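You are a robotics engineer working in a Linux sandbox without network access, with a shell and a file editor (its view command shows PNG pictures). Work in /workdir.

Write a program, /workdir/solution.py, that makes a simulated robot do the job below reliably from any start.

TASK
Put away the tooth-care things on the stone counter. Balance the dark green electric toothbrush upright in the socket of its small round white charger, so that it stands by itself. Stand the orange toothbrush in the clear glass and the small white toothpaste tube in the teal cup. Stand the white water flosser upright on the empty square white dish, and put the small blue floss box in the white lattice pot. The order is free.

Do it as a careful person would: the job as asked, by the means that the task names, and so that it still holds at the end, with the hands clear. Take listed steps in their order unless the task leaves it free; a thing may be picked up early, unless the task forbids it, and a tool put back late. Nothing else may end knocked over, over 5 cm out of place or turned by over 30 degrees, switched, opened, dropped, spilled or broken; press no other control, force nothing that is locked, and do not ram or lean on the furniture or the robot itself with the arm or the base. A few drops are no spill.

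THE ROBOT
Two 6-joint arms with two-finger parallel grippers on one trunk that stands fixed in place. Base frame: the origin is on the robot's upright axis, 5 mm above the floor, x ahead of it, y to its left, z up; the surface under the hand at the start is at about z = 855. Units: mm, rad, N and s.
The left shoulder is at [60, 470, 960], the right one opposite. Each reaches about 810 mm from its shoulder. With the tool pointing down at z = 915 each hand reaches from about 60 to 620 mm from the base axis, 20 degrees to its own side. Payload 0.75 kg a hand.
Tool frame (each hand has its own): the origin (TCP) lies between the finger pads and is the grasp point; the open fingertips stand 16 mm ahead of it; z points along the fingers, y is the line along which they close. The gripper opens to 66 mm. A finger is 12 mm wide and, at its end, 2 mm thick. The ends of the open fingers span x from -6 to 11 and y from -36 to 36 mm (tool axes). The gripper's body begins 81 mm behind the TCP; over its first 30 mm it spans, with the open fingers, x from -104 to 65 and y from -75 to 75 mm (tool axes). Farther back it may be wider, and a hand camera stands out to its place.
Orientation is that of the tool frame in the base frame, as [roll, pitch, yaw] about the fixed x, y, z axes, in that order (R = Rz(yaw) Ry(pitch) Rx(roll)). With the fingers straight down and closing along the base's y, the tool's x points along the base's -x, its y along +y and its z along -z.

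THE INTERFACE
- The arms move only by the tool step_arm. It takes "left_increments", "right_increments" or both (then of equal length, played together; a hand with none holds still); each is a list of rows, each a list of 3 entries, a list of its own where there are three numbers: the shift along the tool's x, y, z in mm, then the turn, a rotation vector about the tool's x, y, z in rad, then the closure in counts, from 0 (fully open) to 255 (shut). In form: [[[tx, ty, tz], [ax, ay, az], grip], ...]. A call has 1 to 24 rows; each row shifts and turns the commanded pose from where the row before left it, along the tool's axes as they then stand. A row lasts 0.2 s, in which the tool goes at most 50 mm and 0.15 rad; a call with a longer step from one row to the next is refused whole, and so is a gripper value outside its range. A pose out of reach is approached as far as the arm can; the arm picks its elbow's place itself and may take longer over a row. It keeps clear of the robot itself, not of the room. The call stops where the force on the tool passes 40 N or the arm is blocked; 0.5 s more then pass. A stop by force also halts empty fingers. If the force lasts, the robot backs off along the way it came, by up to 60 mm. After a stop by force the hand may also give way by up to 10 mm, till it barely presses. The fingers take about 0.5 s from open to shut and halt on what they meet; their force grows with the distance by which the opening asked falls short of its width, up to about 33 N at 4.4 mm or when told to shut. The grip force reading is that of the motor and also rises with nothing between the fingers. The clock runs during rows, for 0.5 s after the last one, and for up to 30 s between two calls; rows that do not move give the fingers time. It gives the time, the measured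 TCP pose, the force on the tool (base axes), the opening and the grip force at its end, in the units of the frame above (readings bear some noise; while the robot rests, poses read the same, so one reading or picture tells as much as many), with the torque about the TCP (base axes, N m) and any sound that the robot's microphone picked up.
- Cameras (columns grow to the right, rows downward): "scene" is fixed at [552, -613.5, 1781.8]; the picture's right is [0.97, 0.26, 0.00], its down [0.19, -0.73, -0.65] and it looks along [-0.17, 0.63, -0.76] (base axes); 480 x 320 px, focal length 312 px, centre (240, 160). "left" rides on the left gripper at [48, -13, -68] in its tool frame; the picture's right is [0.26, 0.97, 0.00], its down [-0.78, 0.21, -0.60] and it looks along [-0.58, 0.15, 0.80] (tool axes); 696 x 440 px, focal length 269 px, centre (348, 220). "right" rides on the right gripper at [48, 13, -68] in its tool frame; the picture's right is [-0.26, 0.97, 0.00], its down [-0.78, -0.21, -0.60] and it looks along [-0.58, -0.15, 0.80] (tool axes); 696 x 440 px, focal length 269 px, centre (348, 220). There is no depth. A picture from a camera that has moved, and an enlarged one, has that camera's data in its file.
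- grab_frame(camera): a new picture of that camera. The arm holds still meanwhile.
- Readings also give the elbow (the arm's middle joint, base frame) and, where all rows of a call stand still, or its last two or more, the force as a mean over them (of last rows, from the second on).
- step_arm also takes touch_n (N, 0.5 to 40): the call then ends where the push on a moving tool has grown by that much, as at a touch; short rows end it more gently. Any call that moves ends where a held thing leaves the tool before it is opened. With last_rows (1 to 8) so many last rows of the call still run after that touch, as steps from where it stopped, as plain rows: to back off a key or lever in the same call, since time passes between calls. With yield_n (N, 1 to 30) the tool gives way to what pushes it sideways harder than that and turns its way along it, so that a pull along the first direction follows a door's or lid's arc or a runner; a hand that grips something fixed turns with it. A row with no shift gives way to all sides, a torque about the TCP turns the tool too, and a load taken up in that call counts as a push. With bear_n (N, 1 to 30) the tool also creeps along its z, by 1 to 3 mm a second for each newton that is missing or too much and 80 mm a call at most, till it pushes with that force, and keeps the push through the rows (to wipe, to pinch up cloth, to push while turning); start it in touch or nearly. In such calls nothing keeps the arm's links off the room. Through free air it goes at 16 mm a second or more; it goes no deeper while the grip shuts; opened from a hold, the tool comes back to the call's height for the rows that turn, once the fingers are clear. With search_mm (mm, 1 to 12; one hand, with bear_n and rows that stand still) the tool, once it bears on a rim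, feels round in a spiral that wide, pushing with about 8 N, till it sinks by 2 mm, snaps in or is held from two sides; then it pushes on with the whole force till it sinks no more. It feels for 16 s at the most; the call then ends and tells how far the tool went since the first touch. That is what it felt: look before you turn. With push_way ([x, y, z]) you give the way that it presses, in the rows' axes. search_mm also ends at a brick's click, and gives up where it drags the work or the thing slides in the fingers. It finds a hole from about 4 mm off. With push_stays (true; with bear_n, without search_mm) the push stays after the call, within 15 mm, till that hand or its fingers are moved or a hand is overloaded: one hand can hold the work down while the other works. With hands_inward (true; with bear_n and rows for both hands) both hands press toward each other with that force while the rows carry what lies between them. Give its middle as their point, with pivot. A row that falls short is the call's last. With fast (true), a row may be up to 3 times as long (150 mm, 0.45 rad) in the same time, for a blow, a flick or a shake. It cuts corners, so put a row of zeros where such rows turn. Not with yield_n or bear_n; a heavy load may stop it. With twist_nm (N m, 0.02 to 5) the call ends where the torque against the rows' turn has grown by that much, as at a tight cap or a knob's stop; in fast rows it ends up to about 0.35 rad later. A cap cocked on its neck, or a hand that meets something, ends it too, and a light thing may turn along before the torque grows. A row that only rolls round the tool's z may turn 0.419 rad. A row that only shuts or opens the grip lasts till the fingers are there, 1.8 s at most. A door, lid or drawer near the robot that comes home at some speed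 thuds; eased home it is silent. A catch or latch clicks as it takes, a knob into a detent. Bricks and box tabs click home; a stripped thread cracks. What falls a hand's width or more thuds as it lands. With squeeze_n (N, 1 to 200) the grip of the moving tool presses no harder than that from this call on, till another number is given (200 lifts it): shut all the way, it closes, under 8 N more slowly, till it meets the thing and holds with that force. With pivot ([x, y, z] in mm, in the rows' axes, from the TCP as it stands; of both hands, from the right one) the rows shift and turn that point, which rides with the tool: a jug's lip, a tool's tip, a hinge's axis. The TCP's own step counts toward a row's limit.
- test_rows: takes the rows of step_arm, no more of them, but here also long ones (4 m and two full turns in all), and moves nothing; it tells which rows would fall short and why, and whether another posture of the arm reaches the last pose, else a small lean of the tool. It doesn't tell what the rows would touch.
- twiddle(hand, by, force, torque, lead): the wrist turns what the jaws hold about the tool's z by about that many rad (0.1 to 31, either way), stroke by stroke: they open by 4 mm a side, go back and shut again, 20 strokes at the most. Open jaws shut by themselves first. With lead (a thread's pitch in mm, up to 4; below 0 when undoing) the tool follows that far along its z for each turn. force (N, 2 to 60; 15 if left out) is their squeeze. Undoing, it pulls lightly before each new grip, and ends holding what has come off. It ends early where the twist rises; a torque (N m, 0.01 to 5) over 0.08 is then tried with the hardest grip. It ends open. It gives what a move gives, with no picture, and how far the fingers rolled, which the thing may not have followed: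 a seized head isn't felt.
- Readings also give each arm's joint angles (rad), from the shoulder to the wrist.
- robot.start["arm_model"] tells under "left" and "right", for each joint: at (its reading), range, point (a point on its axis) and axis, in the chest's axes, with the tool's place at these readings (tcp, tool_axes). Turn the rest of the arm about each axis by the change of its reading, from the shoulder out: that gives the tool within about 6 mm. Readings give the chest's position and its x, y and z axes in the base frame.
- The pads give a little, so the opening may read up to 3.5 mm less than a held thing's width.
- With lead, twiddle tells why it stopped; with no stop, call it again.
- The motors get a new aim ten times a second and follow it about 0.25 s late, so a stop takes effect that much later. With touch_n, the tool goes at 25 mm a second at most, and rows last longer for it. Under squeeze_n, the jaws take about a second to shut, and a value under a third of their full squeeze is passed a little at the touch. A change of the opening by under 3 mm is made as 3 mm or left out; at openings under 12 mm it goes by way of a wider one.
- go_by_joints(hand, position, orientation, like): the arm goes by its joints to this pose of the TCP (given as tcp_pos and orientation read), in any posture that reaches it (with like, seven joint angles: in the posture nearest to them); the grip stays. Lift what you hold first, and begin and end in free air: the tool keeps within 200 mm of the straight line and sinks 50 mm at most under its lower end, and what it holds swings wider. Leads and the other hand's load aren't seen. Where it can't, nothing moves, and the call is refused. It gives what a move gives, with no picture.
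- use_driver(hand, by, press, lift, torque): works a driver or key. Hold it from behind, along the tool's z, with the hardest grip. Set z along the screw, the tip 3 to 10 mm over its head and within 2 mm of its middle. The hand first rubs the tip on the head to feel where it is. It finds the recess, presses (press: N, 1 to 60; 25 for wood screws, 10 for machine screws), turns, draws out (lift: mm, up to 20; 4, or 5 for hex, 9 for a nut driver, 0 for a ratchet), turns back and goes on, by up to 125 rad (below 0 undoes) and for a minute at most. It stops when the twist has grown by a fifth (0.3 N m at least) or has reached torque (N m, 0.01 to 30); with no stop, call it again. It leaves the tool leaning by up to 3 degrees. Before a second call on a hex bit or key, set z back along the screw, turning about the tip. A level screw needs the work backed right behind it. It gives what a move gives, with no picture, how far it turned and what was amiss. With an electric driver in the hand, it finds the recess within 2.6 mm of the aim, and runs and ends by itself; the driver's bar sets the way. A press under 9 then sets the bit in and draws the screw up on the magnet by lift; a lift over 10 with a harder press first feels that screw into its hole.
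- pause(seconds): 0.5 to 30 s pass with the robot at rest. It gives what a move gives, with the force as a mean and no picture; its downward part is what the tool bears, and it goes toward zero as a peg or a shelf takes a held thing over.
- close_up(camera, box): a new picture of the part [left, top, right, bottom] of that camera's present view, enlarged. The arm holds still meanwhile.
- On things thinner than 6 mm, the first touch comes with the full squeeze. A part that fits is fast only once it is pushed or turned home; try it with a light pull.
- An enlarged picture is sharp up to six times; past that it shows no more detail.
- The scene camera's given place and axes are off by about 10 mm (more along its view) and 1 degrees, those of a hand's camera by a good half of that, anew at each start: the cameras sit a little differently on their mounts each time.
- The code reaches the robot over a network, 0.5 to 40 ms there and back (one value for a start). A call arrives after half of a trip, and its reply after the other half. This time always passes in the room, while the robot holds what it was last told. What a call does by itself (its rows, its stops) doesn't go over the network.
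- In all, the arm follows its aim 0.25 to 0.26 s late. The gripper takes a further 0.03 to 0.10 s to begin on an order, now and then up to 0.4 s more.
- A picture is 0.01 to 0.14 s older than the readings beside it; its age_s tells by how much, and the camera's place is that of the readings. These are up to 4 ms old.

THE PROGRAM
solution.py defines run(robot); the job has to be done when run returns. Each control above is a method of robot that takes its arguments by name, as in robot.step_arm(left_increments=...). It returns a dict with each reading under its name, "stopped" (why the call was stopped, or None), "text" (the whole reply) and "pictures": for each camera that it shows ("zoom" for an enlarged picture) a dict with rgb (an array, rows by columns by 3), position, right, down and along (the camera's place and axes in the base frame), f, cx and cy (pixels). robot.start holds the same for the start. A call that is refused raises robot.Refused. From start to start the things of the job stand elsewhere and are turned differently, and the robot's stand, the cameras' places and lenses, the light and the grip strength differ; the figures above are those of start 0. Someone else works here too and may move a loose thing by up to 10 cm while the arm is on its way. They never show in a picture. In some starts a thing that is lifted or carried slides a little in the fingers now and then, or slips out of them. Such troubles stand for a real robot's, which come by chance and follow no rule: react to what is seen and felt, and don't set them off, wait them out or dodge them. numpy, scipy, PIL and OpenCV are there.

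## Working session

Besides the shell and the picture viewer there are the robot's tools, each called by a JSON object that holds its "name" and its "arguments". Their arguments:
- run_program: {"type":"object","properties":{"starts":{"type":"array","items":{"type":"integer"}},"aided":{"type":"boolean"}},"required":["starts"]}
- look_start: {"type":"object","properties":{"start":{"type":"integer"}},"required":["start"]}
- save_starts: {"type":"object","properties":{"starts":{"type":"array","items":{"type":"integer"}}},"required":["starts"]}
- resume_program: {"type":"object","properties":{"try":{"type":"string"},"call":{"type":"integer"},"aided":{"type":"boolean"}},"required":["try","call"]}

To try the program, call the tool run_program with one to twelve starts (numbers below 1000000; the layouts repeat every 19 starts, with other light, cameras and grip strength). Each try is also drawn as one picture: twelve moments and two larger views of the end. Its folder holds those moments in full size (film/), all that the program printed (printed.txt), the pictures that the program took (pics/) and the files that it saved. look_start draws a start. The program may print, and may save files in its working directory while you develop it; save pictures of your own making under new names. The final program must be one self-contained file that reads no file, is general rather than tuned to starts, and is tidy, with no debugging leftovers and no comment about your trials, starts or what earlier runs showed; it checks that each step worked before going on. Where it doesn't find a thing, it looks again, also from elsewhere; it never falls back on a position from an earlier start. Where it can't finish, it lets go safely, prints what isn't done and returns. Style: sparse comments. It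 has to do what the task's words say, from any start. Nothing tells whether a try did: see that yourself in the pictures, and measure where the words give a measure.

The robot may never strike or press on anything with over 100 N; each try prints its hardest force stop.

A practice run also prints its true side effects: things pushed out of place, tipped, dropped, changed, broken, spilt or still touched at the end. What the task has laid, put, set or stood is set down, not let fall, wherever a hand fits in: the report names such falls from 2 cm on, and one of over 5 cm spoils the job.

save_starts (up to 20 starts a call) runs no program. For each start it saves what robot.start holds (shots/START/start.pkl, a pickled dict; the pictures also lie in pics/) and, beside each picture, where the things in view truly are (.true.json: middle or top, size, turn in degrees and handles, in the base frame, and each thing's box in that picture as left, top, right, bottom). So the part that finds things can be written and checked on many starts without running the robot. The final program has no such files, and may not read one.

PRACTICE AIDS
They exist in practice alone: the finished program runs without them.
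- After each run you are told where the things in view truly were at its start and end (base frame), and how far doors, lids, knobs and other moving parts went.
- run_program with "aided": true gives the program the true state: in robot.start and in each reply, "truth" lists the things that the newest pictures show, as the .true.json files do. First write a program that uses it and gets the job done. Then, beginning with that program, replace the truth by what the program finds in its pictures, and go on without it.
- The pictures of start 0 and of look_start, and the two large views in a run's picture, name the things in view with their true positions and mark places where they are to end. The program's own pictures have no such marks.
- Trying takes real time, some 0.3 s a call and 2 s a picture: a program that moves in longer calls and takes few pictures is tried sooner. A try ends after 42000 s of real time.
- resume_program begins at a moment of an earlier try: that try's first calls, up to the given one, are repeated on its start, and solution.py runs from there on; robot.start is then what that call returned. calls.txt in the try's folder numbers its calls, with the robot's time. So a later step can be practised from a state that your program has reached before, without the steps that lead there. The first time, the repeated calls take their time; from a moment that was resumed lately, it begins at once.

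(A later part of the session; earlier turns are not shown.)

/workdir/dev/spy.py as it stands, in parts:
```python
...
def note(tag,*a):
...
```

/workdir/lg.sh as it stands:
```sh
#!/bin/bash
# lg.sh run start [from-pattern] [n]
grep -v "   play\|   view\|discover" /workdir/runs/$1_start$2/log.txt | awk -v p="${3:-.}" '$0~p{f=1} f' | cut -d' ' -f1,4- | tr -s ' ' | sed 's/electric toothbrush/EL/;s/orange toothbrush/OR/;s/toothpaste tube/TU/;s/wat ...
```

{"name": "run_program", "arguments": {"starts": [19,20,21,23,27,31], "aided": true}}

```text
start 19: the program ran to its end; ended at 509 s after 609 calls; force stops 0; side effects: none; picture: runs/013_start19/film.png
truly, at the start (base frame, mm): electric toothbrush middle [568.0, 121.0, 966.0], turned 83.0 degrees; toothbrush charger top [696.0, 176.0, 867.0], turned -97.0 degrees; toothbrush middle [472.0, 134.0, 860.0], turned 83.0 degrees; tooth glass middle [485.0, 280.0, 905.0], turned -100.0 degrees; toothpaste tube middle [539.0, 360.0, 898.0], turned -3.0 degrees; rinsing cup middle [626.0, 365.0, 905.0], turned 140.0 degrees; water flosser middle [502.0, -266.0, 972.0], turned -104.0 degrees; tablet dish middle [550.0, -36.0, 859.0], turned -89.0 degrees; dental floss box middle [484.0, 442.0, 862.0], turned 88.0 degrees; lattice pot middle [635.0, 478.0, 895.0], turned -14.0 degrees; blue dental floss lid middle [484.0, 442.0, 871.0], turned to -0.0 degrees (shut 0.0, open 120.0); nail gel brush middle [592.0, -602.0, 861.0], turned 87.0 degrees; make-up sponge middle [561.0, -674.0, 867.0]; make-up brush middle [592.0, -335.0, 870.0], turned 85.0 degrees
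truly, at the end (base frame, mm): electric toothbrush middle [696.0, 175.0, 978.0], turned 63.0 degrees; toothbrush charger top [696.0, 175.0, 867.0], turned -96.0 degrees; toothbrush middle [501.0, 293.0, 940.0], turned 43.0 degrees; tooth glass middle [485.0, 280.0, 905.0], turned -100.0 degrees; toothpaste tube middle [636.0, 367.0, 902.0], turned -4.0 degrees; rinsing cup middle [626.0, 365.0, 905.0], turned 140.0 degrees; water flosser middle [548.0, -38.0, 976.0], turned -71.0 degrees; tablet dish middle [550.0, -36.0, 859.0], turned -89.0 degrees; dental floss box middle [643.0, 478.0, 882.0], turned -106.0 degrees; lattice pot middle [635.0, 478.0, 895.0], turned -14.0 degrees; blue dental floss lid middle [635.0, 481.0, 886.0], turned to -0.0 degrees (shut 0.0, open 120.0); nail gel brush middle [592.0, -602.0, 861.0], turned 87.0 degrees; make-up sponge middle [561.0, -674.0, 867.0]; make-up brush middle [592.0, -335.0, 870.0], turned 85.0 degrees; wax disc middle [652.0, -416.0, 866.0], turned 83.0 degrees
truly, parts that move: blue dental floss lid turns from 0 (shut) to 120 (open) degrees: -0 at the start, -0 to -0 on the way, -0 at the end; brush head turns from -40 (shut) to 40 (open) degrees: -40 at the start, -40 to -40 on the way, -40 at the end; water flosser button slides from 0 (shut) to 3 (open) mm: -0 at the start, -0 to -0 on the way, -0 at the end; electric toothbrush button slides from 0 (shut) to 2 (open) mm: -0 at the start, -0 to -0 on the way, -0 at the end; pill crusher lever turns from 0 (shut) to 80 (open) degrees: 0 at the start, 0 to 0 on the way, 0 at the end; facial steamer switch turns from -8 (shut) to 8 (open) degrees: -8 at the start, -8 to -8 on the way, -8 at the end
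toothpaste tube: it is not seen in the fingers
floss box: it is not where it was
Not done: the floss box is not in the lattice pot.

start 20: the program ran to its end; ended at 591 s after 639 calls; force stops 0; side effects: lattice pot on the floor; floss on the floor; lattice pot was pushed out of place; lattice pot was dropped, not set down; picture: runs/013_start20/film.png
truly, at the start (base frame, mm): electric toothbrush middle [577.0, 20.0, 973.0], turned 94.0 degrees; toothbrush charger top [691.0, 99.0, 874.0], turned -86.0 degrees; toothbrush middle [479.0, 15.0, 866.0], turned 94.0 degrees; tooth glass middle [590.0, 115.0, 912.0], turned -171.0 degrees; toothpaste tube middle [384.0, 257.0, 905.0], turned -1.0 degrees; rinsing cup middle [568.0, 222.0, 912.0], turned 1.0 degrees; water flosser middle [442.0, -206.0, 979.0], turned 61.0 degrees; tablet dish middle [580.0, -138.0, 866.0], turned -179.0 degrees; dental floss box middle [480.0, 359.0, 868.0], turned 153.0 degrees; lattice pot middle [579.0, 348.0, 902.0], turned 22.0 degrees; brush head middle [587.0, 21.0, 1075.0], turned to -40.0 degrees (shut -40.0, open 40.0); blue dental floss lid middle [481.0, 359.0, 878.0], turned to -0.0 degrees (shut 0.0, open 120.0)
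truly, at the end (base frame, mm): electric toothbrush middle [690.0, 100.0, 985.0], turned 90.0 degrees; toothbrush charger top [690.0, 100.0, 874.0], turned -86.0 degrees; toothbrush middle [611.0, 115.0, 947.0], turned 4.0 degrees; tooth glass middle [590.0, 115.0, 912.0], turned -171.0 degrees; toothpaste tube middle [577.0, 224.0, 909.0], turned 2.0 degrees; rinsing cup middle [568.0, 222.0, 912.0], turned 1.0 degrees; water flosser middle [585.0, -138.0, 983.0], turned 79.0 degrees; tablet dish middle [580.0, -138.0, 866.0], turned -179.0 degrees; polishing cloth middle [493.0, 585.0, 867.0], its own corners [[622.0, 542.0, 865.0], [620.0, 546.0, 870.0], [382.0, 514.0, 870.0], [384.0, 509.0, 865.0]], 52% lying open
truly, parts that move: brush head turns from -40 (shut) to 40 (open) degrees: -40 at the start, -40 to -40 on the way, -40 at the end; blue dental floss lid turns from 0 (shut) to 120 (open) degrees: -0 at the start, -0 to -0 on the way, -0 at the end; water flosser button slides from 0 (shut) to 3 (open) mm: -0 at the start, -0 to -0 on the way, -0 at the end; electric toothbrush button slides from 0 (shut) to 2 (open) mm: -0 at the start, -0 to -0 on the way, -0 at the end; pill crusher lever turns from 0 (shut) to 80 (open) degrees: 0 at the start, 0 to 0 on the way, 0 at the end; facial steamer switch turns from -8 (shut) to 8 (open) degrees: -8 at the start, -8 to -8 on the way, -8 at the end; basin cupboard right door turns from 0 (shut) to 95 (open) degrees: 13.9 at the start, 13.9 to 13.9 on the way, 13.9 at the end
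toothpaste tube: stopped in row 5 (left hand): the held thing left the tool; the commanded pose is now the measured one
floss box: it is not seen where it was set down
Not done: the toothpaste tube is not in the teal cup.
Not done: the floss box is not in the lattice pot.

start 21: the program ran to its end; ended at 1610 s after 2198 calls; force stops 0; side effects: none; picture: runs/013_start21/film.png
truly, at the start (base frame, mm): electric toothbrush middle [524.0, -44.0, 965.0], turned 87.0 degrees; toothbrush charger top [648.0, 19.0, 866.0], turned -93.0 degrees; toothbrush middle [427.0, -37.0, 859.0], turned 87.0 degrees; tooth glass middle [551.0, 42.0, 904.0], turned 146.0 degrees; toothpaste tube middle [411.0, 164.0, 897.0], turned 69.0 degrees; rinsing cup middle [527.0, 156.0, 904.0], turned 106.0 degrees; water flosser middle [543.0, -342.0, 971.0], turned -143.0 degrees; tablet dish middle [510.0, -163.0, 858.0], turned -74.0 degrees; dental floss box middle [374.0, 286.0, 861.0], turned -110.0 degrees; lattice pot middle [548.0, 303.0, 897.0], turned 56.0 degrees; blue dental floss lid middle [373.0, 286.0, 870.0], turned to -0.0 degrees (shut 0.0, open 120.0); make-up brush middle [577.0, -498.0, 869.0], turned 89.0 degrees; nail gel brush middle [595.0, -764.0, 860.0], turned 91.0 degrees; make-up sponge middle [568.0, -837.0, 866.0]
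truly, at the end (base frame, mm): electric toothbrush middle [645.0, 17.0, 977.0], turned 20.0 degrees; toothbrush charger top [645.0, 17.0, 866.0], turned -93.0 degrees; toothbrush middle [419.0, -38.0, 859.0], turned -122.0 degrees; tooth glass middle [551.0, 42.0, 904.0], turned 146.0 degrees; toothpaste tube middle [420.0, 164.0, 897.0], turned 74.0 degrees; rinsing cup middle [527.0, 156.0, 904.0], turned 106.0 degrees; water flosser middle [509.0, -162.0, 975.0], turned -120.0 degrees; tablet dish middle [510.0, -163.0, 858.0], turned -74.0 degrees; dental floss box middle [374.0, 286.0, 861.0], turned -110.0 degrees; lattice pot middle [548.0, 303.0, 897.0], turned 56.0 degrees; make-up brush middle [577.0, -498.0, 869.0], turned 89.0 degrees; blue dental floss lid middle [373.0, 286.0, 870.0], turned to -0.0 degrees (shut 0.0, open 120.0); polishing cloth middle [515.0, 526.0, 860.0], its own corners [[637.0, 467.0, 857.0], [636.0, 471.0, 863.0], [396.0, 470.0, 863.0], [397.0, 465.0, 857.0]], 52% lying open; water flosser button middle [519.0, -167.0, 983.0], slid to -0.0 (shut 0.0, open 3.0); gold ring middle [635.0, -406.0, 861.0], turned 87.0 degrees; wax disc middle [644.0, -528.0, 865.0], turned 87.0 degrees
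truly, parts that move: blue dental floss lid turns from 0 (shut) to 120 (open) degrees: -0 at the start, -0 to -0 on the way, -0 at the end; brush head turns from -40 (shut) to 40 (open) degrees: -40 at the start, -40 to -40 on the way, -40 at the end; electric toothbrush button slides from 0 (shut) to 2 (open) mm: -0 at the start, -0 to -0 on the way, -0 at the end; water flosser button slides from 0 (shut) to 3 (open) mm: -0 at the start, -0 to -0 on the way, -0 at the end; pill crusher lever turns from 0 (shut) to 80 (open) degrees: 0 at the start, 0 to 0 on the way, 0 at the end; counter stop valve turns from 0 (shut) to 90 (open) degrees: 90 at the start, 90 to 90 on the way, 90 at the end; facial steamer switch turns from -8 (shut) to 8 (open) degrees: -8 at the start, -8 to -8 on the way, -8 at the end
electric toothbrush: it does not come to rest above its goal
electric toothbrush: it does not come to rest above its goal
electric toothbrush: it does not come to rest above its goal
electric toothbrush: it does not come to rest above its goal
toothpaste tube: the fingers missed it
toothpaste tube: the fingers missed it
toothpaste tube: the fingers missed it
toothpaste tube: the fingers missed it
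toothpaste tube: the fingers missed it
toothpaste tube: the fingers missed it
toothpaste tube: the fingers missed it
toothpaste tube: the fingers missed it
floss box: the fingers missed it
floss box: the fingers missed it
floss box: the fingers missed it
floss box: the fingers missed it
floss box: the fingers missed it
floss box: the fingers missed it
floss box: the fingers missed it
floss box: the fingers missed it
orange toothbrush: the glass is not where it was
orange toothbrush: the glass is not where it was
Not done: the toothpaste tube is not in the teal cup.
Not done: the floss box is not in the lattice pot.
Not done: the orange toothbrush is not in the glass.

start 23: the program ran to its end; ended at 528 s after 587 calls; force stops 0; side effects: none; picture: runs/013_start23/film.png
truly, at the start (base frame, mm): electric toothbrush middle [544.0, 13.0, 973.0], turned 90.0 degrees; toothbrush charger top [664.0, 82.0, 874.0], turned -90.0 degrees; toothbrush middle [446.0, 15.0, 867.0], turned 90.0 degrees; tooth glass middle [541.0, 104.0, 912.0], turned 115.0 degrees; toothpaste tube middle [446.0, 353.0, 906.0], turned 119.0 degrees; rinsing cup middle [582.0, 277.0, 912.0], turned 114.0 degrees; water flosser middle [399.0, -223.0, 980.0], turned 31.0 degrees; tablet dish middle [544.0, -127.0, 866.0], turned 90.0 degrees; dental floss box middle [443.0, 270.0, 869.0], turned 2.0 degrees; lattice pot middle [591.0, 417.0, 903.0], turned 171.0 degrees; blue dental floss lid middle [443.0, 269.0, 879.0], turned to -0.0 degrees (shut 0.0, open 120.0); water flosser button middle [393.0, -213.0, 987.0], slid to -0.0 (shut 0.0, open 3.0); make-up brush middle [615.0, -438.0, 878.0], turned 92.0 degrees
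truly, at the end (base frame, mm): electric toothbrush middle [664.0, 81.0, 985.0], turned 30.0 degrees; toothbrush charger top [665.0, 81.0, 874.0], turned -89.0 degrees; toothbrush middle [561.0, 102.0, 947.0], turned -2.0 degrees; tooth glass middle [541.0, 104.0, 912.0], turned 115.0 degrees; toothpaste tube middle [594.0, 278.0, 910.0], turned -178.0 degrees; rinsing cup middle [582.0, 277.0, 912.0], turned 114.0 degrees; water flosser middle [545.0, -128.0, 984.0], turned 60.0 degrees; tablet dish middle [544.0, -127.0, 866.0], turned 90.0 degrees; lattice pot middle [591.0, 414.0, 903.0], turned 171.0 degrees; polishing cloth middle [505.0, 582.0, 868.0], its own corners [[631.0, 530.0, 865.0], [630.0, 534.0, 871.0], [390.0, 520.0, 871.0], [391.0, 516.0, 866.0]], 52% lying open; blue dental floss lid middle [589.0, 413.0, 895.0], turned to -0.0 degrees (shut 0.0, open 120.0); make-up brush middle [615.0, -438.0, 878.0], turned 92.0 degrees; water flosser button middle [535.0, -122.0, 991.0], slid to -0.0 (shut 0.0, open 3.0)
truly, parts that move: blue dental floss lid turns from 0 (shut) to 120 (open) degrees: -0 at the start, -0 to -0 on the way, -0 at the end; water flosser button slides from 0 (shut) to 3 (open) mm: -0 at the start, -0 to -0 on the way, -0 at the end; brush head turns from -40 (shut) to 40 (open) degrees: -40 at the start, -40 to -40 on the way, -40 at the end; electric toothbrush button slides from 0 (shut) to 2 (open) mm: -0 at the start, -0 to -0 on the way, -0 at the end; pill crusher lever turns from 0 (shut) to 80 (open) degrees: 0 at the start, 0 to 0 on the way, 0 at the end; facial steamer switch turns from -8 (shut) to 8 (open) degrees: -8 at the start, -8 to -8 on the way, -8 at the end; basin cupboard right door turns from 0 (shut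) to 95 (open) degrees: 13.8 at the start, 13.8 to 13.8 on the way, 13.8 at the end
floss box: it is not seen where it was set down
Not done: the floss box is not in the lattice pot.

start 27: the program ran to its end; ended at 568 s after 590 calls; force stops 0; side effects: none; picture: runs/013_start27/film.png
truly, at the start (base frame, mm): electric toothbrush middle [547.0, -5.0, 971.0], turned 89.0 degrees; toothbrush charger top [668.0, 63.0, 872.0], turned -91.0 degrees; toothbrush middle [450.0, -1.0, 865.0], turned 89.0 degrees; tooth glass middle [572.0, 66.0, 910.0], turned 103.0 degrees; toothpaste tube middle [387.0, 100.0, 903.0], turned -36.0 degrees; rinsing cup middle [554.0, 181.0, 910.0], turned -25.0 degrees; water flosser middle [566.0, -279.0, 977.0], turned 10.0 degrees; tablet dish middle [545.0, -145.0, 864.0], turned 89.0 degrees; dental floss box middle [399.0, 359.0, 866.0], turned 172.0 degrees; lattice pot middle [554.0, 387.0, 902.0], turned -159.0 degrees; brush head middle [557.0, -5.0, 1073.0], turned to -40.0 degrees (shut -40.0, open 40.0); blue dental floss lid middle [399.0, 359.0, 875.0], turned to -0.0 degrees (shut 0.0, open 120.0)
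truly, at the end (base frame, mm): electric toothbrush middle [665.0, 62.0, 983.0], turned 40.0 degrees; toothbrush charger top [666.0, 62.0, 872.0], turned -90.0 degrees; toothbrush middle [586.0, 80.0, 946.0], turned 48.0 degrees; tooth glass middle [572.0, 66.0, 910.0], turned 103.0 degrees; toothpaste tube middle [566.0, 179.0, 907.0], turned 0.0 degrees; rinsing cup middle [554.0, 181.0, 910.0], turned -25.0 degrees; water flosser middle [546.0, -145.0, 981.0], turned -10.0 degrees; tablet dish middle [545.0, -145.0, 864.0], turned 89.0 degrees; dental floss box middle [551.0, 391.0, 870.0], turned -119.0 degrees; lattice pot middle [554.0, 388.0, 902.0], turned -159.0 degrees; polishing cloth middle [516.0, 565.0, 866.0], its own corners [[641.0, 511.0, 863.0], [640.0, 515.0, 869.0], [400.0, 504.0, 869.0], [400.0, 500.0, 863.0]], 52% lying open; blue dental floss lid middle [551.0, 391.0, 879.0], turned to -0.0 degrees (shut 0.0, open 120.0); make-up brush middle [613.0, -457.0, 876.0], turned 91.0 degrees; water flosser button middle [548.0, -134.0, 989.0], slid to -0.0 (shut 0.0, open 3.0)
truly, parts that move: brush head turns from -40 (shut) to 40 (open) degrees: -40 at the start, -40 to -40 on the way, -40 at the end; blue dental floss lid turns from 0 (shut) to 120 (open) degrees: -0 at the start, -0 to -0 on the way, -0 at the end; electric toothbrush button slides from 0 (shut) to 2 (open) mm: -0 at the start, -0 to -0 on the way, -0 at the end; water flosser button slides from 0 (shut) to 3 (open) mm: -0 at the start, -0 to -0 on the way, -0 at the end; pill crusher lever turns from 0 (shut) to 80 (open) degrees: 0 at the start, 0 to 0 on the way, 0 at the end; facial steamer switch turns from -8 (shut) to 8 (open) degrees: -8 at the start, -8 to -8 on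 the way, -8 at the end
toothpaste tube: it is not seen in the fingers
floss box: it is not seen where it was set down
Not done: the toothpaste tube is not in the teal cup.
Not done: the floss box is not in the lattice pot.

start 31: the program ran to its end; ended at 369 s after 388 calls; force stops 0; side effects: none; picture: runs/013_start31/film.png
truly, at the start (base frame, mm): electric toothbrush middle [571.0, -187.0, 978.0], turned 93.0 degrees; toothbrush charger top [686.0, -110.0, 879.0], turned -86.0 degrees; toothbrush middle [473.0, -191.0, 872.0], turned 93.0 degrees; tooth glass middle [547.0, -111.0, 918.0], turned 180.0 degrees; toothpaste tube middle [479.0, -43.0, 911.0], turned -81.0 degrees; rinsing cup middle [561.0, 27.0, 918.0], turned 86.0 degrees; water flosser middle [547.0, -532.0, 985.0], turned -118.0 degrees; tablet dish middle [575.0, -302.0, 871.0], turned 83.0 degrees; dental floss box middle [476.0, 238.0, 874.0], turned -104.0 degrees; lattice pot middle [577.0, 228.0, 908.0], turned 56.0 degrees; brush head middle [581.0, -187.0, 1080.0], turned to -40.0 degrees (shut -40.0, open 40.0); blue dental floss lid middle [475.0, 238.0, 884.0], turned to -0.0 degrees (shut 0.0, open 120.0)
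truly, at the end (base frame, mm): electric toothbrush middle [685.0, -110.0, 991.0], turned 49.0 degrees; toothbrush charger top [685.0, -110.0, 879.0], turned -86.0 degrees; toothbrush middle [473.0, -191.0, 872.0], turned 93.0 degrees; tooth glass middle [547.0, -111.0, 918.0], turned 180.0 degrees; toothpaste tube middle [573.0, 16.0, 915.0], turned -47.0 degrees; rinsing cup middle [561.0, 27.0, 918.0], turned 86.0 degrees; water flosser middle [575.0, -301.0, 989.0], turned -122.0 degrees; tablet dish middle [575.0, -302.0, 871.0], turned 83.0 degrees; dental floss box middle [577.0, 226.0, 891.0], turned 32.0 degrees; lattice pot middle [577.0, 228.0, 908.0], turned 55.0 degrees; counter stop valve middle [450.0, 653.0, 967.0], turned to 90.0 degrees (shut 0.0, open 90.0); water flosser button middle [585.0, -307.0, 996.0], slid to -0.0 (shut 0.0, open 3.0); polishing cloth middle [496.0, 378.0, 873.0], its own corners [[625.0, 334.0, 871.0], [623.0, 338.0, 876.0], [385.0, 309.0, 876.0], [386.0, 305.0, 871.0]], 52% lying open; blue dental floss lid middle [575.0, 231.0, 899.0], turned to -0.0 degrees (shut 0.0, open 120.0)
truly, parts that move: brush head turns from -40 (shut) to 40 (open) degrees: -40 at the start, -40 to -40 on the way, -40 at the end; blue dental floss lid turns from 0 (shut) to 120 (open) degrees: -0 at the start, -0 to -0 on the way, -0 at the end; electric toothbrush button slides from 0 (shut) to 2 (open) mm: -0 at the start, -0 to -0 on the way, -0 at the end; pill crusher lever turns from 0 (shut) to 80 (open) degrees: 0 at the start, 0 to 0 on the way, 0 at the end; counter stop valve turns from 0 (shut) to 90 (open) degrees: 90 at the start, 90 to 90 on the way, 90 at the end; water flosser button slides from 0 (shut) to 3 (open) mm: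 -0 at the start, -0 to -0 on the way, -0 at the end; facial steamer switch turns from -8 (shut) to 8 (open) degrees: -8 at the start, -8 to -8 on the way, -8 at the end; dental top drawer slides from 0 (shut) to 380 (open) mm: 0 at the start, 0 to 0 on the way, 0 at the end
floss box: it is not seen where it was set down
Not done: the floss box is not in the lattice pot.
Not done: the orange toothbrush is not in the glass.
```

```bash
cd /workdir
./lg.sh 013 20 "plan toothpaste" 48; grep discover runs/013_start21/log.txt | cut -c1-120; grep "   view" runs/013_start21/log.txt | head -8;  ./lg.sh 013 21 . 14
```

```text
138 plan TU direct_plan ('left', (1.2))
156 review []
160 refit #11 TU [388.8 256.4 903.8] moved [0.2 -0. -0.1] 0.3° lean 0.0 foot 0.2 0.86 2.68 1.00 | true [4.8 -0.6 -1.2] 0 862.00
166 refit #12 TU [388.8 256.4 903.4] moved [-0. -0. -0.1] 0.8° lean 0.0 foot 0.1 0.85 2.55 1.00 | true [4.8 -0.6 -1.6] 0 862.00
170 gripped 6.60 7
171 TEXT stopped in row 5 (left hand): the held thing left the tool; the commanded pose is now the measured one ["left joints allow a turn about the tool's z of: [3.84, -
171 SETBACK TU stopped in row 5 (left hand): the held thing left the tool; the commanded pose is now the measured one
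199 in #13 EL [694.5 97.1 983.7] moved [0.1 0.5 1. ] 4.3° lean 0.1 foot 12.3 0.87 2.76 [0.1 0.2 0.8] | true [4.5 -2.9 -1.3] 0 874.00
199 recount []
199 plan TU direct_plan ('left', (1.2))
217 review []
221 refit #14 TU [382.7 252.9 903.6] moved [0.2 0.1 -0. ] 0.2° lean 0.0 foot 0.1 0.86 2.60 1.00 | true [4.7 -1.1 -1.4] 0 862.00
229 refit #15 TU [382.5 252.8 903.4] moved [-0.1 -0.1 -0.1] 0.9° lean 0.0 foot -0.0 0.85 2.46 1.00 | true [4.5 -1.2 -1.6] 0 862.00
231 gripped 7.30 7
239 held #16 TU [381.5 252.7 927.1] moved [0.2 -0.4 0.8] 2.5° lean 1.6 foot 23.4 0.83 2.16 | true [4.5 -1.3 -0.9] 2 884.00
239 miss [-201.4 33.3 19.1]
246 held #17 TU [583.8 219.9 1011.5] moved [-0.3 -0.5 -0.6] 0.3° lean 0.8 foot 107.9 0.83 2.04 | true [4.8 -3.1 -1.5] 1 969.00
246 miss [0.2 -1. 103.7]
255 held #18 TU [584.1 222.8 954. ] moved [0.8 1. 0.9] 2.6° lean 0.7 foot 50.5 0.80 1.38 | true [5.1 -1.2 -1. ] 0 912.00
255 miss [0.7 1.1 45.6]
263 held #19 TU [585.5 222. 916.6] moved [1. 0.2 -1. ] 0.6° lean 0.6 foot 13.1 0.55 0.80 | true [6.5 -2. -2.4] 1 875.00
263 miss [1.9 -0.3 8.6]
270 held #20 TU [587.3 222.6 907.3] moved [3.3 0.5 0.4] 1.7° lean 1.4 foot 3.7 0.40 0.56 | true [9.3 -1.4 -1.7] 0 866.00
270 miss [5.2 1.9 -0.6]
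276 in #21 TU [583.6 221.5 908.9] moved [-3.7 -1.1 1.6] 1.9° lean 3.2 foot 5.0 0.76 1.27 [12.9 1. 1. ] | true [6.6 -2.5 -0.1] 0 866.00
277 plan BOX direct_plan ('left', (-1.0))
295 review []
299 refit #22 BOX [486.7 359.3 870.2] moved [-0.2 0.3 -0.1] 0.4° lean 0.0 foot 0.3 0.89 1.74 1.05 | true [6.7 0.3 2.2] 0 862.00
307 refit #23 BOX [486.9 359.2 870.3] moved [0.2 -0.1 0.1] 0.2° lean 0.0 foot 0.5 0.91 1.52 1.05 | true [6.9 0.2 2.3] 0 862.00
309 gripped 47.90 47.13
316 held #24 BOX [488.1 359.6 894.7] moved [0.3 0.3 0.2] 1.4° lean 1.1 foot 24.4 0.92 1.08 | true [6.1 0.6 0.7] 0 887.00
316 miss [-105.6 17.1 -36.2]
323 held #25 BOX [584.2 343.6 972.8] moved [0.4 -0.7 -0.8] 5.2° lean 64.5 foot 89.6 0.89 1.28 | true [2.2 -0.4 -1.2] 63 949.00
323 miss [-0.3 -2. 48.9]
333 held #26 BOX [585.4 345.3 979.6] moved [-0.2 0. 0.6] 0.4° lean 59.9 foot 97.0 0.88 1.11 | true [2.4 -0.7 -2.4] 59 957.00
333 miss [0.5 -0.2 55. ]
340 held #27 BOX [585.4 345.1 932.9] moved [0.4 -0.2 -0.2] 0.8° lean 60.2 foot 50.1 0.69 1.09 | true [3.4 -0.9 -1.1] 59 909.00
340 miss [0.6 -0.2 8.4]
347 held #28 BOX [584.2 346. 919.8] moved [-0.3 0.5 0.2] 2.1° lean 59.0 foot 36.8 0.64 1.08 | true [3.2 -1. -1.2] 58 896.00
347 miss [-0.9 0.1 -4.8]
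353 in #29 BOX [586.4 346.6 924.7] moved [2.2 0.6 4.9] 6.4° lean 57.6 foot 40.7 0.27 1.69 [-10.4 -6.8 39.3] | true [11.4 -1.4 -10.3] 53 911.00
353 in #30 BOX [558.5 329.8 874.5] moved [-25.7 -16.2 -45.3] 172.1° lean 5.0 foot 2.8 0.10 0.88 [-41.2 -3.5 1. ] | true [-16.5 -18.2 -60.5] 53 911.00
353 in #31 BOX [559.8 336.2 886.6] moved [-24.4 -9.7 -33.2] 175.9° lean 42.4 foot 3.2 0.05 1.20 [-24.5 6.7 1.7] | true [-15.2 -11.8 -48.4] 53 911.00
353 in #32 BOX [607.1 350.1 888.3] moved [22.9 4.1 -31.6] 171.8° lean 87.9 foot -1.2 0.15 1.93 [9. -9.2 -3.4] | true [32.1 2.1 -46.7] 53 911.00
353 SETBACK BOX it is not seen where it was set down
379 refit #33 lattice pot [585. 345.5 900.3] moved [-0. 0. -0.1] 0.0° lean 0.0 foot -0.2 0.03 4.25 0.97 | true [259. -123.5 -235.7] 6 1091.00
379 find #34 lattice pot [759.4 -348.9 900.7] moved [174.3 -694.4 0.3] 0.0° lean 0.0 foot 0.2 0.17 0.86 | true [433.4 -817.9 -235.3] 6 1091.00
379 in #35 EL [694.5 97. 983.8] moved [-0. -0.1 0. ] 0.2° lean 0.0 foot 12.4 0.77 3.22 [-0.1 0.1 0.9] | true [4.5 -3. -1.2] 0 874.00
48 46s r133 discover teal cup 0.90 [0, np.float64(0.9695302987761412)]
48 46s r144 discover electric toothbrush 0.81 [0, np.float64(0.9869520428289341)]
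48 46s r157 discover orange toothbrush 0.79 [0, np.float64(0.9899633514361768)]
48 46s r178 discover floss box 0.73 [np.float64(0.0), np.float64(0.948635869949236)]
48 46s r227 discover water flosser 0.58 [0, np.float64(1.0077544374661636)]
48 46s r243 discover lattice pot 0.82 [0, np.float64(1.0267133918254714)]
48 46s r254 discover dish 0.91 [0, np.float64(0.9847482596476707)]
48 46s r273 discover toothpaste tube 0.68 [0, np.float64(0.9952303045655667)]
48 46s r282 discover charger 0.76 [0, np.float64(1.0027153203982562)]
48 46s r303 discover glass 0.46 [0, np.float64(1.0047318740544136)]
64 84s r350    view l 117 [ 0.  -0.2 -0.1]
65 84s r350    view r 66 [ 0.1 -0.1  0.2]
66 84s r352    view l 107 [-0.2 -0.   0. ]
67 84s r353    view r 71 [0.1 0.  0.3]
75 91s r360    view l 96 [ 0.1 -0.2 -0.2]
76 91s r360    view r 70 [ 0.1 -0.   0.3]
83 97s r369    view l 64 [ 0.1 -0.2 -0.2]
84 97s r370    view r 48 [ 0.4 -0.6  1.1]
48 plan EL direct_plan ('right', (0.5))
65 review []
69 refit #1 EL [524.1 -51.6 964.5] moved [-0. -0.1 -0.4] 0.0° lean 0.0 foot -0.0 0.78 2.33 1.00 | true [0.1 -7.6 -0.5] 0 854.00
78 refit #2 EL [524.3 -51.8 965. ] moved [0.2 -0.2 0.3] 0.0° lean 0.0 foot 0.3 0.82 1.98 1.00 | true [0.3 -7.8 0. ] 0 854.00
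81 gripped 26.00 26.00
88 held #3 EL [525.7 -52.8 989. ] moved [1. -0.7 0.5] 0.6° lean 1.5 foot 24.0 0.83 1.45 | true [0.7 -7.8 -1. ] 1 878.00
88 miss [-122.8 -64.9 11.7]
95 held #4 EL [651. 7.5 992.6] moved [0.8 -0.9 -1.6] 0.4° lean 1.6 foot 27.6 0.83 1.74 | true [2. -9.5 -1.4] 1 882.00
95 miss [0.7 -4.8 15.4]
102 held #5 EL [649.8 9.5 998. ] moved [-0.9 0.7 0.3] 1.5° lean 1.6 foot 32.9 0.83 1.72 | true [1.8 -9.5 -2. ] 1 888.00
102 miss [-0.3 -3. 20.9]
109 held #6 EL [651.2 8.1 997.7] moved [0.2 -0.8 -1.1] 0.7° lean 0.9 foot 32.8 0.82 1.69 | true [2.2 -9.9 -1.3] 1 888.00
109 miss [1.5 -3.2 20.6]
116 held #7 EL [650.9 7.2 997.3] moved [0.1 -2.3 -1.1] 0.6° lean 0.9 foot 32.4 0.79 1.65 | true [2.9 -10.8 -1.7] 1 888.00
```

View /workdir/runs/013_start20/film.png

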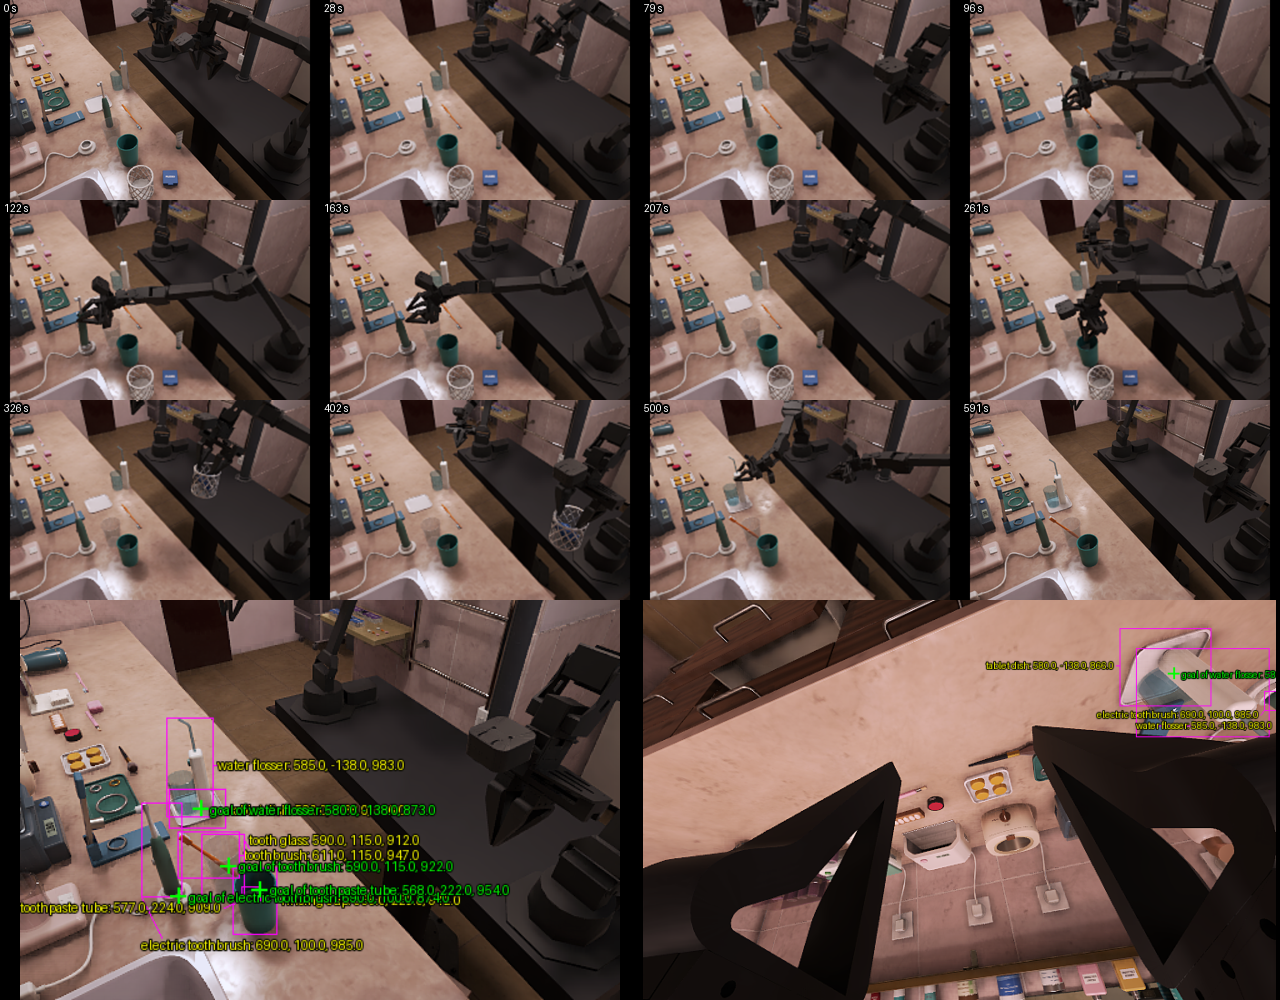

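```bash
cd /workdir && ls && wc -l src/*.py dev/*.py
```

```text
build.sh
dev
ed.py
lg.sh
mont.py
par.sh
pics
runs
shots
solution.py
src
start0
v
   111 src/a_geometry.py
   181 src/b_arm.py
   250 src/c_stone.py
   207 src/d_things.py
   237 src/e_sight.py
   276 src/f_plan.py
   190 src/g_rig.py
   400 src/h_job.py
    52 dev/collect1.py
    49 dev/collect2.py
    56 dev/kin0.py
    41 dev/off.py
    37 dev/run2.py
    27 dev/run3.py
    36 dev/run4.py
    44 dev/run5.py
    26 dev/run6.py
    51 dev/spy.py
    31 dev/t1.py
    10 dev/t10.py
    26 dev/t11.py
    25 dev/t12.py
    12 dev/t13.py
     8 dev/t14.py
    57 dev/t15.py
    14 dev/t16.py
    14 dev/t17.py
     8 dev/t18.py
    15 dev/t19.py
    63 dev/t2.py
    16 dev/t20.py
     9 dev/t21.py
     8 dev/t22.py
    27 dev/t23.py
    24 dev/t3.py
    39 dev/t4.py
    10 dev/t5.py
    24 dev/t6.py
     5 dev/t7.py
    41 dev/t8.py
    16 dev/t9.py
     7 dev/v1.py
  2780 total
```

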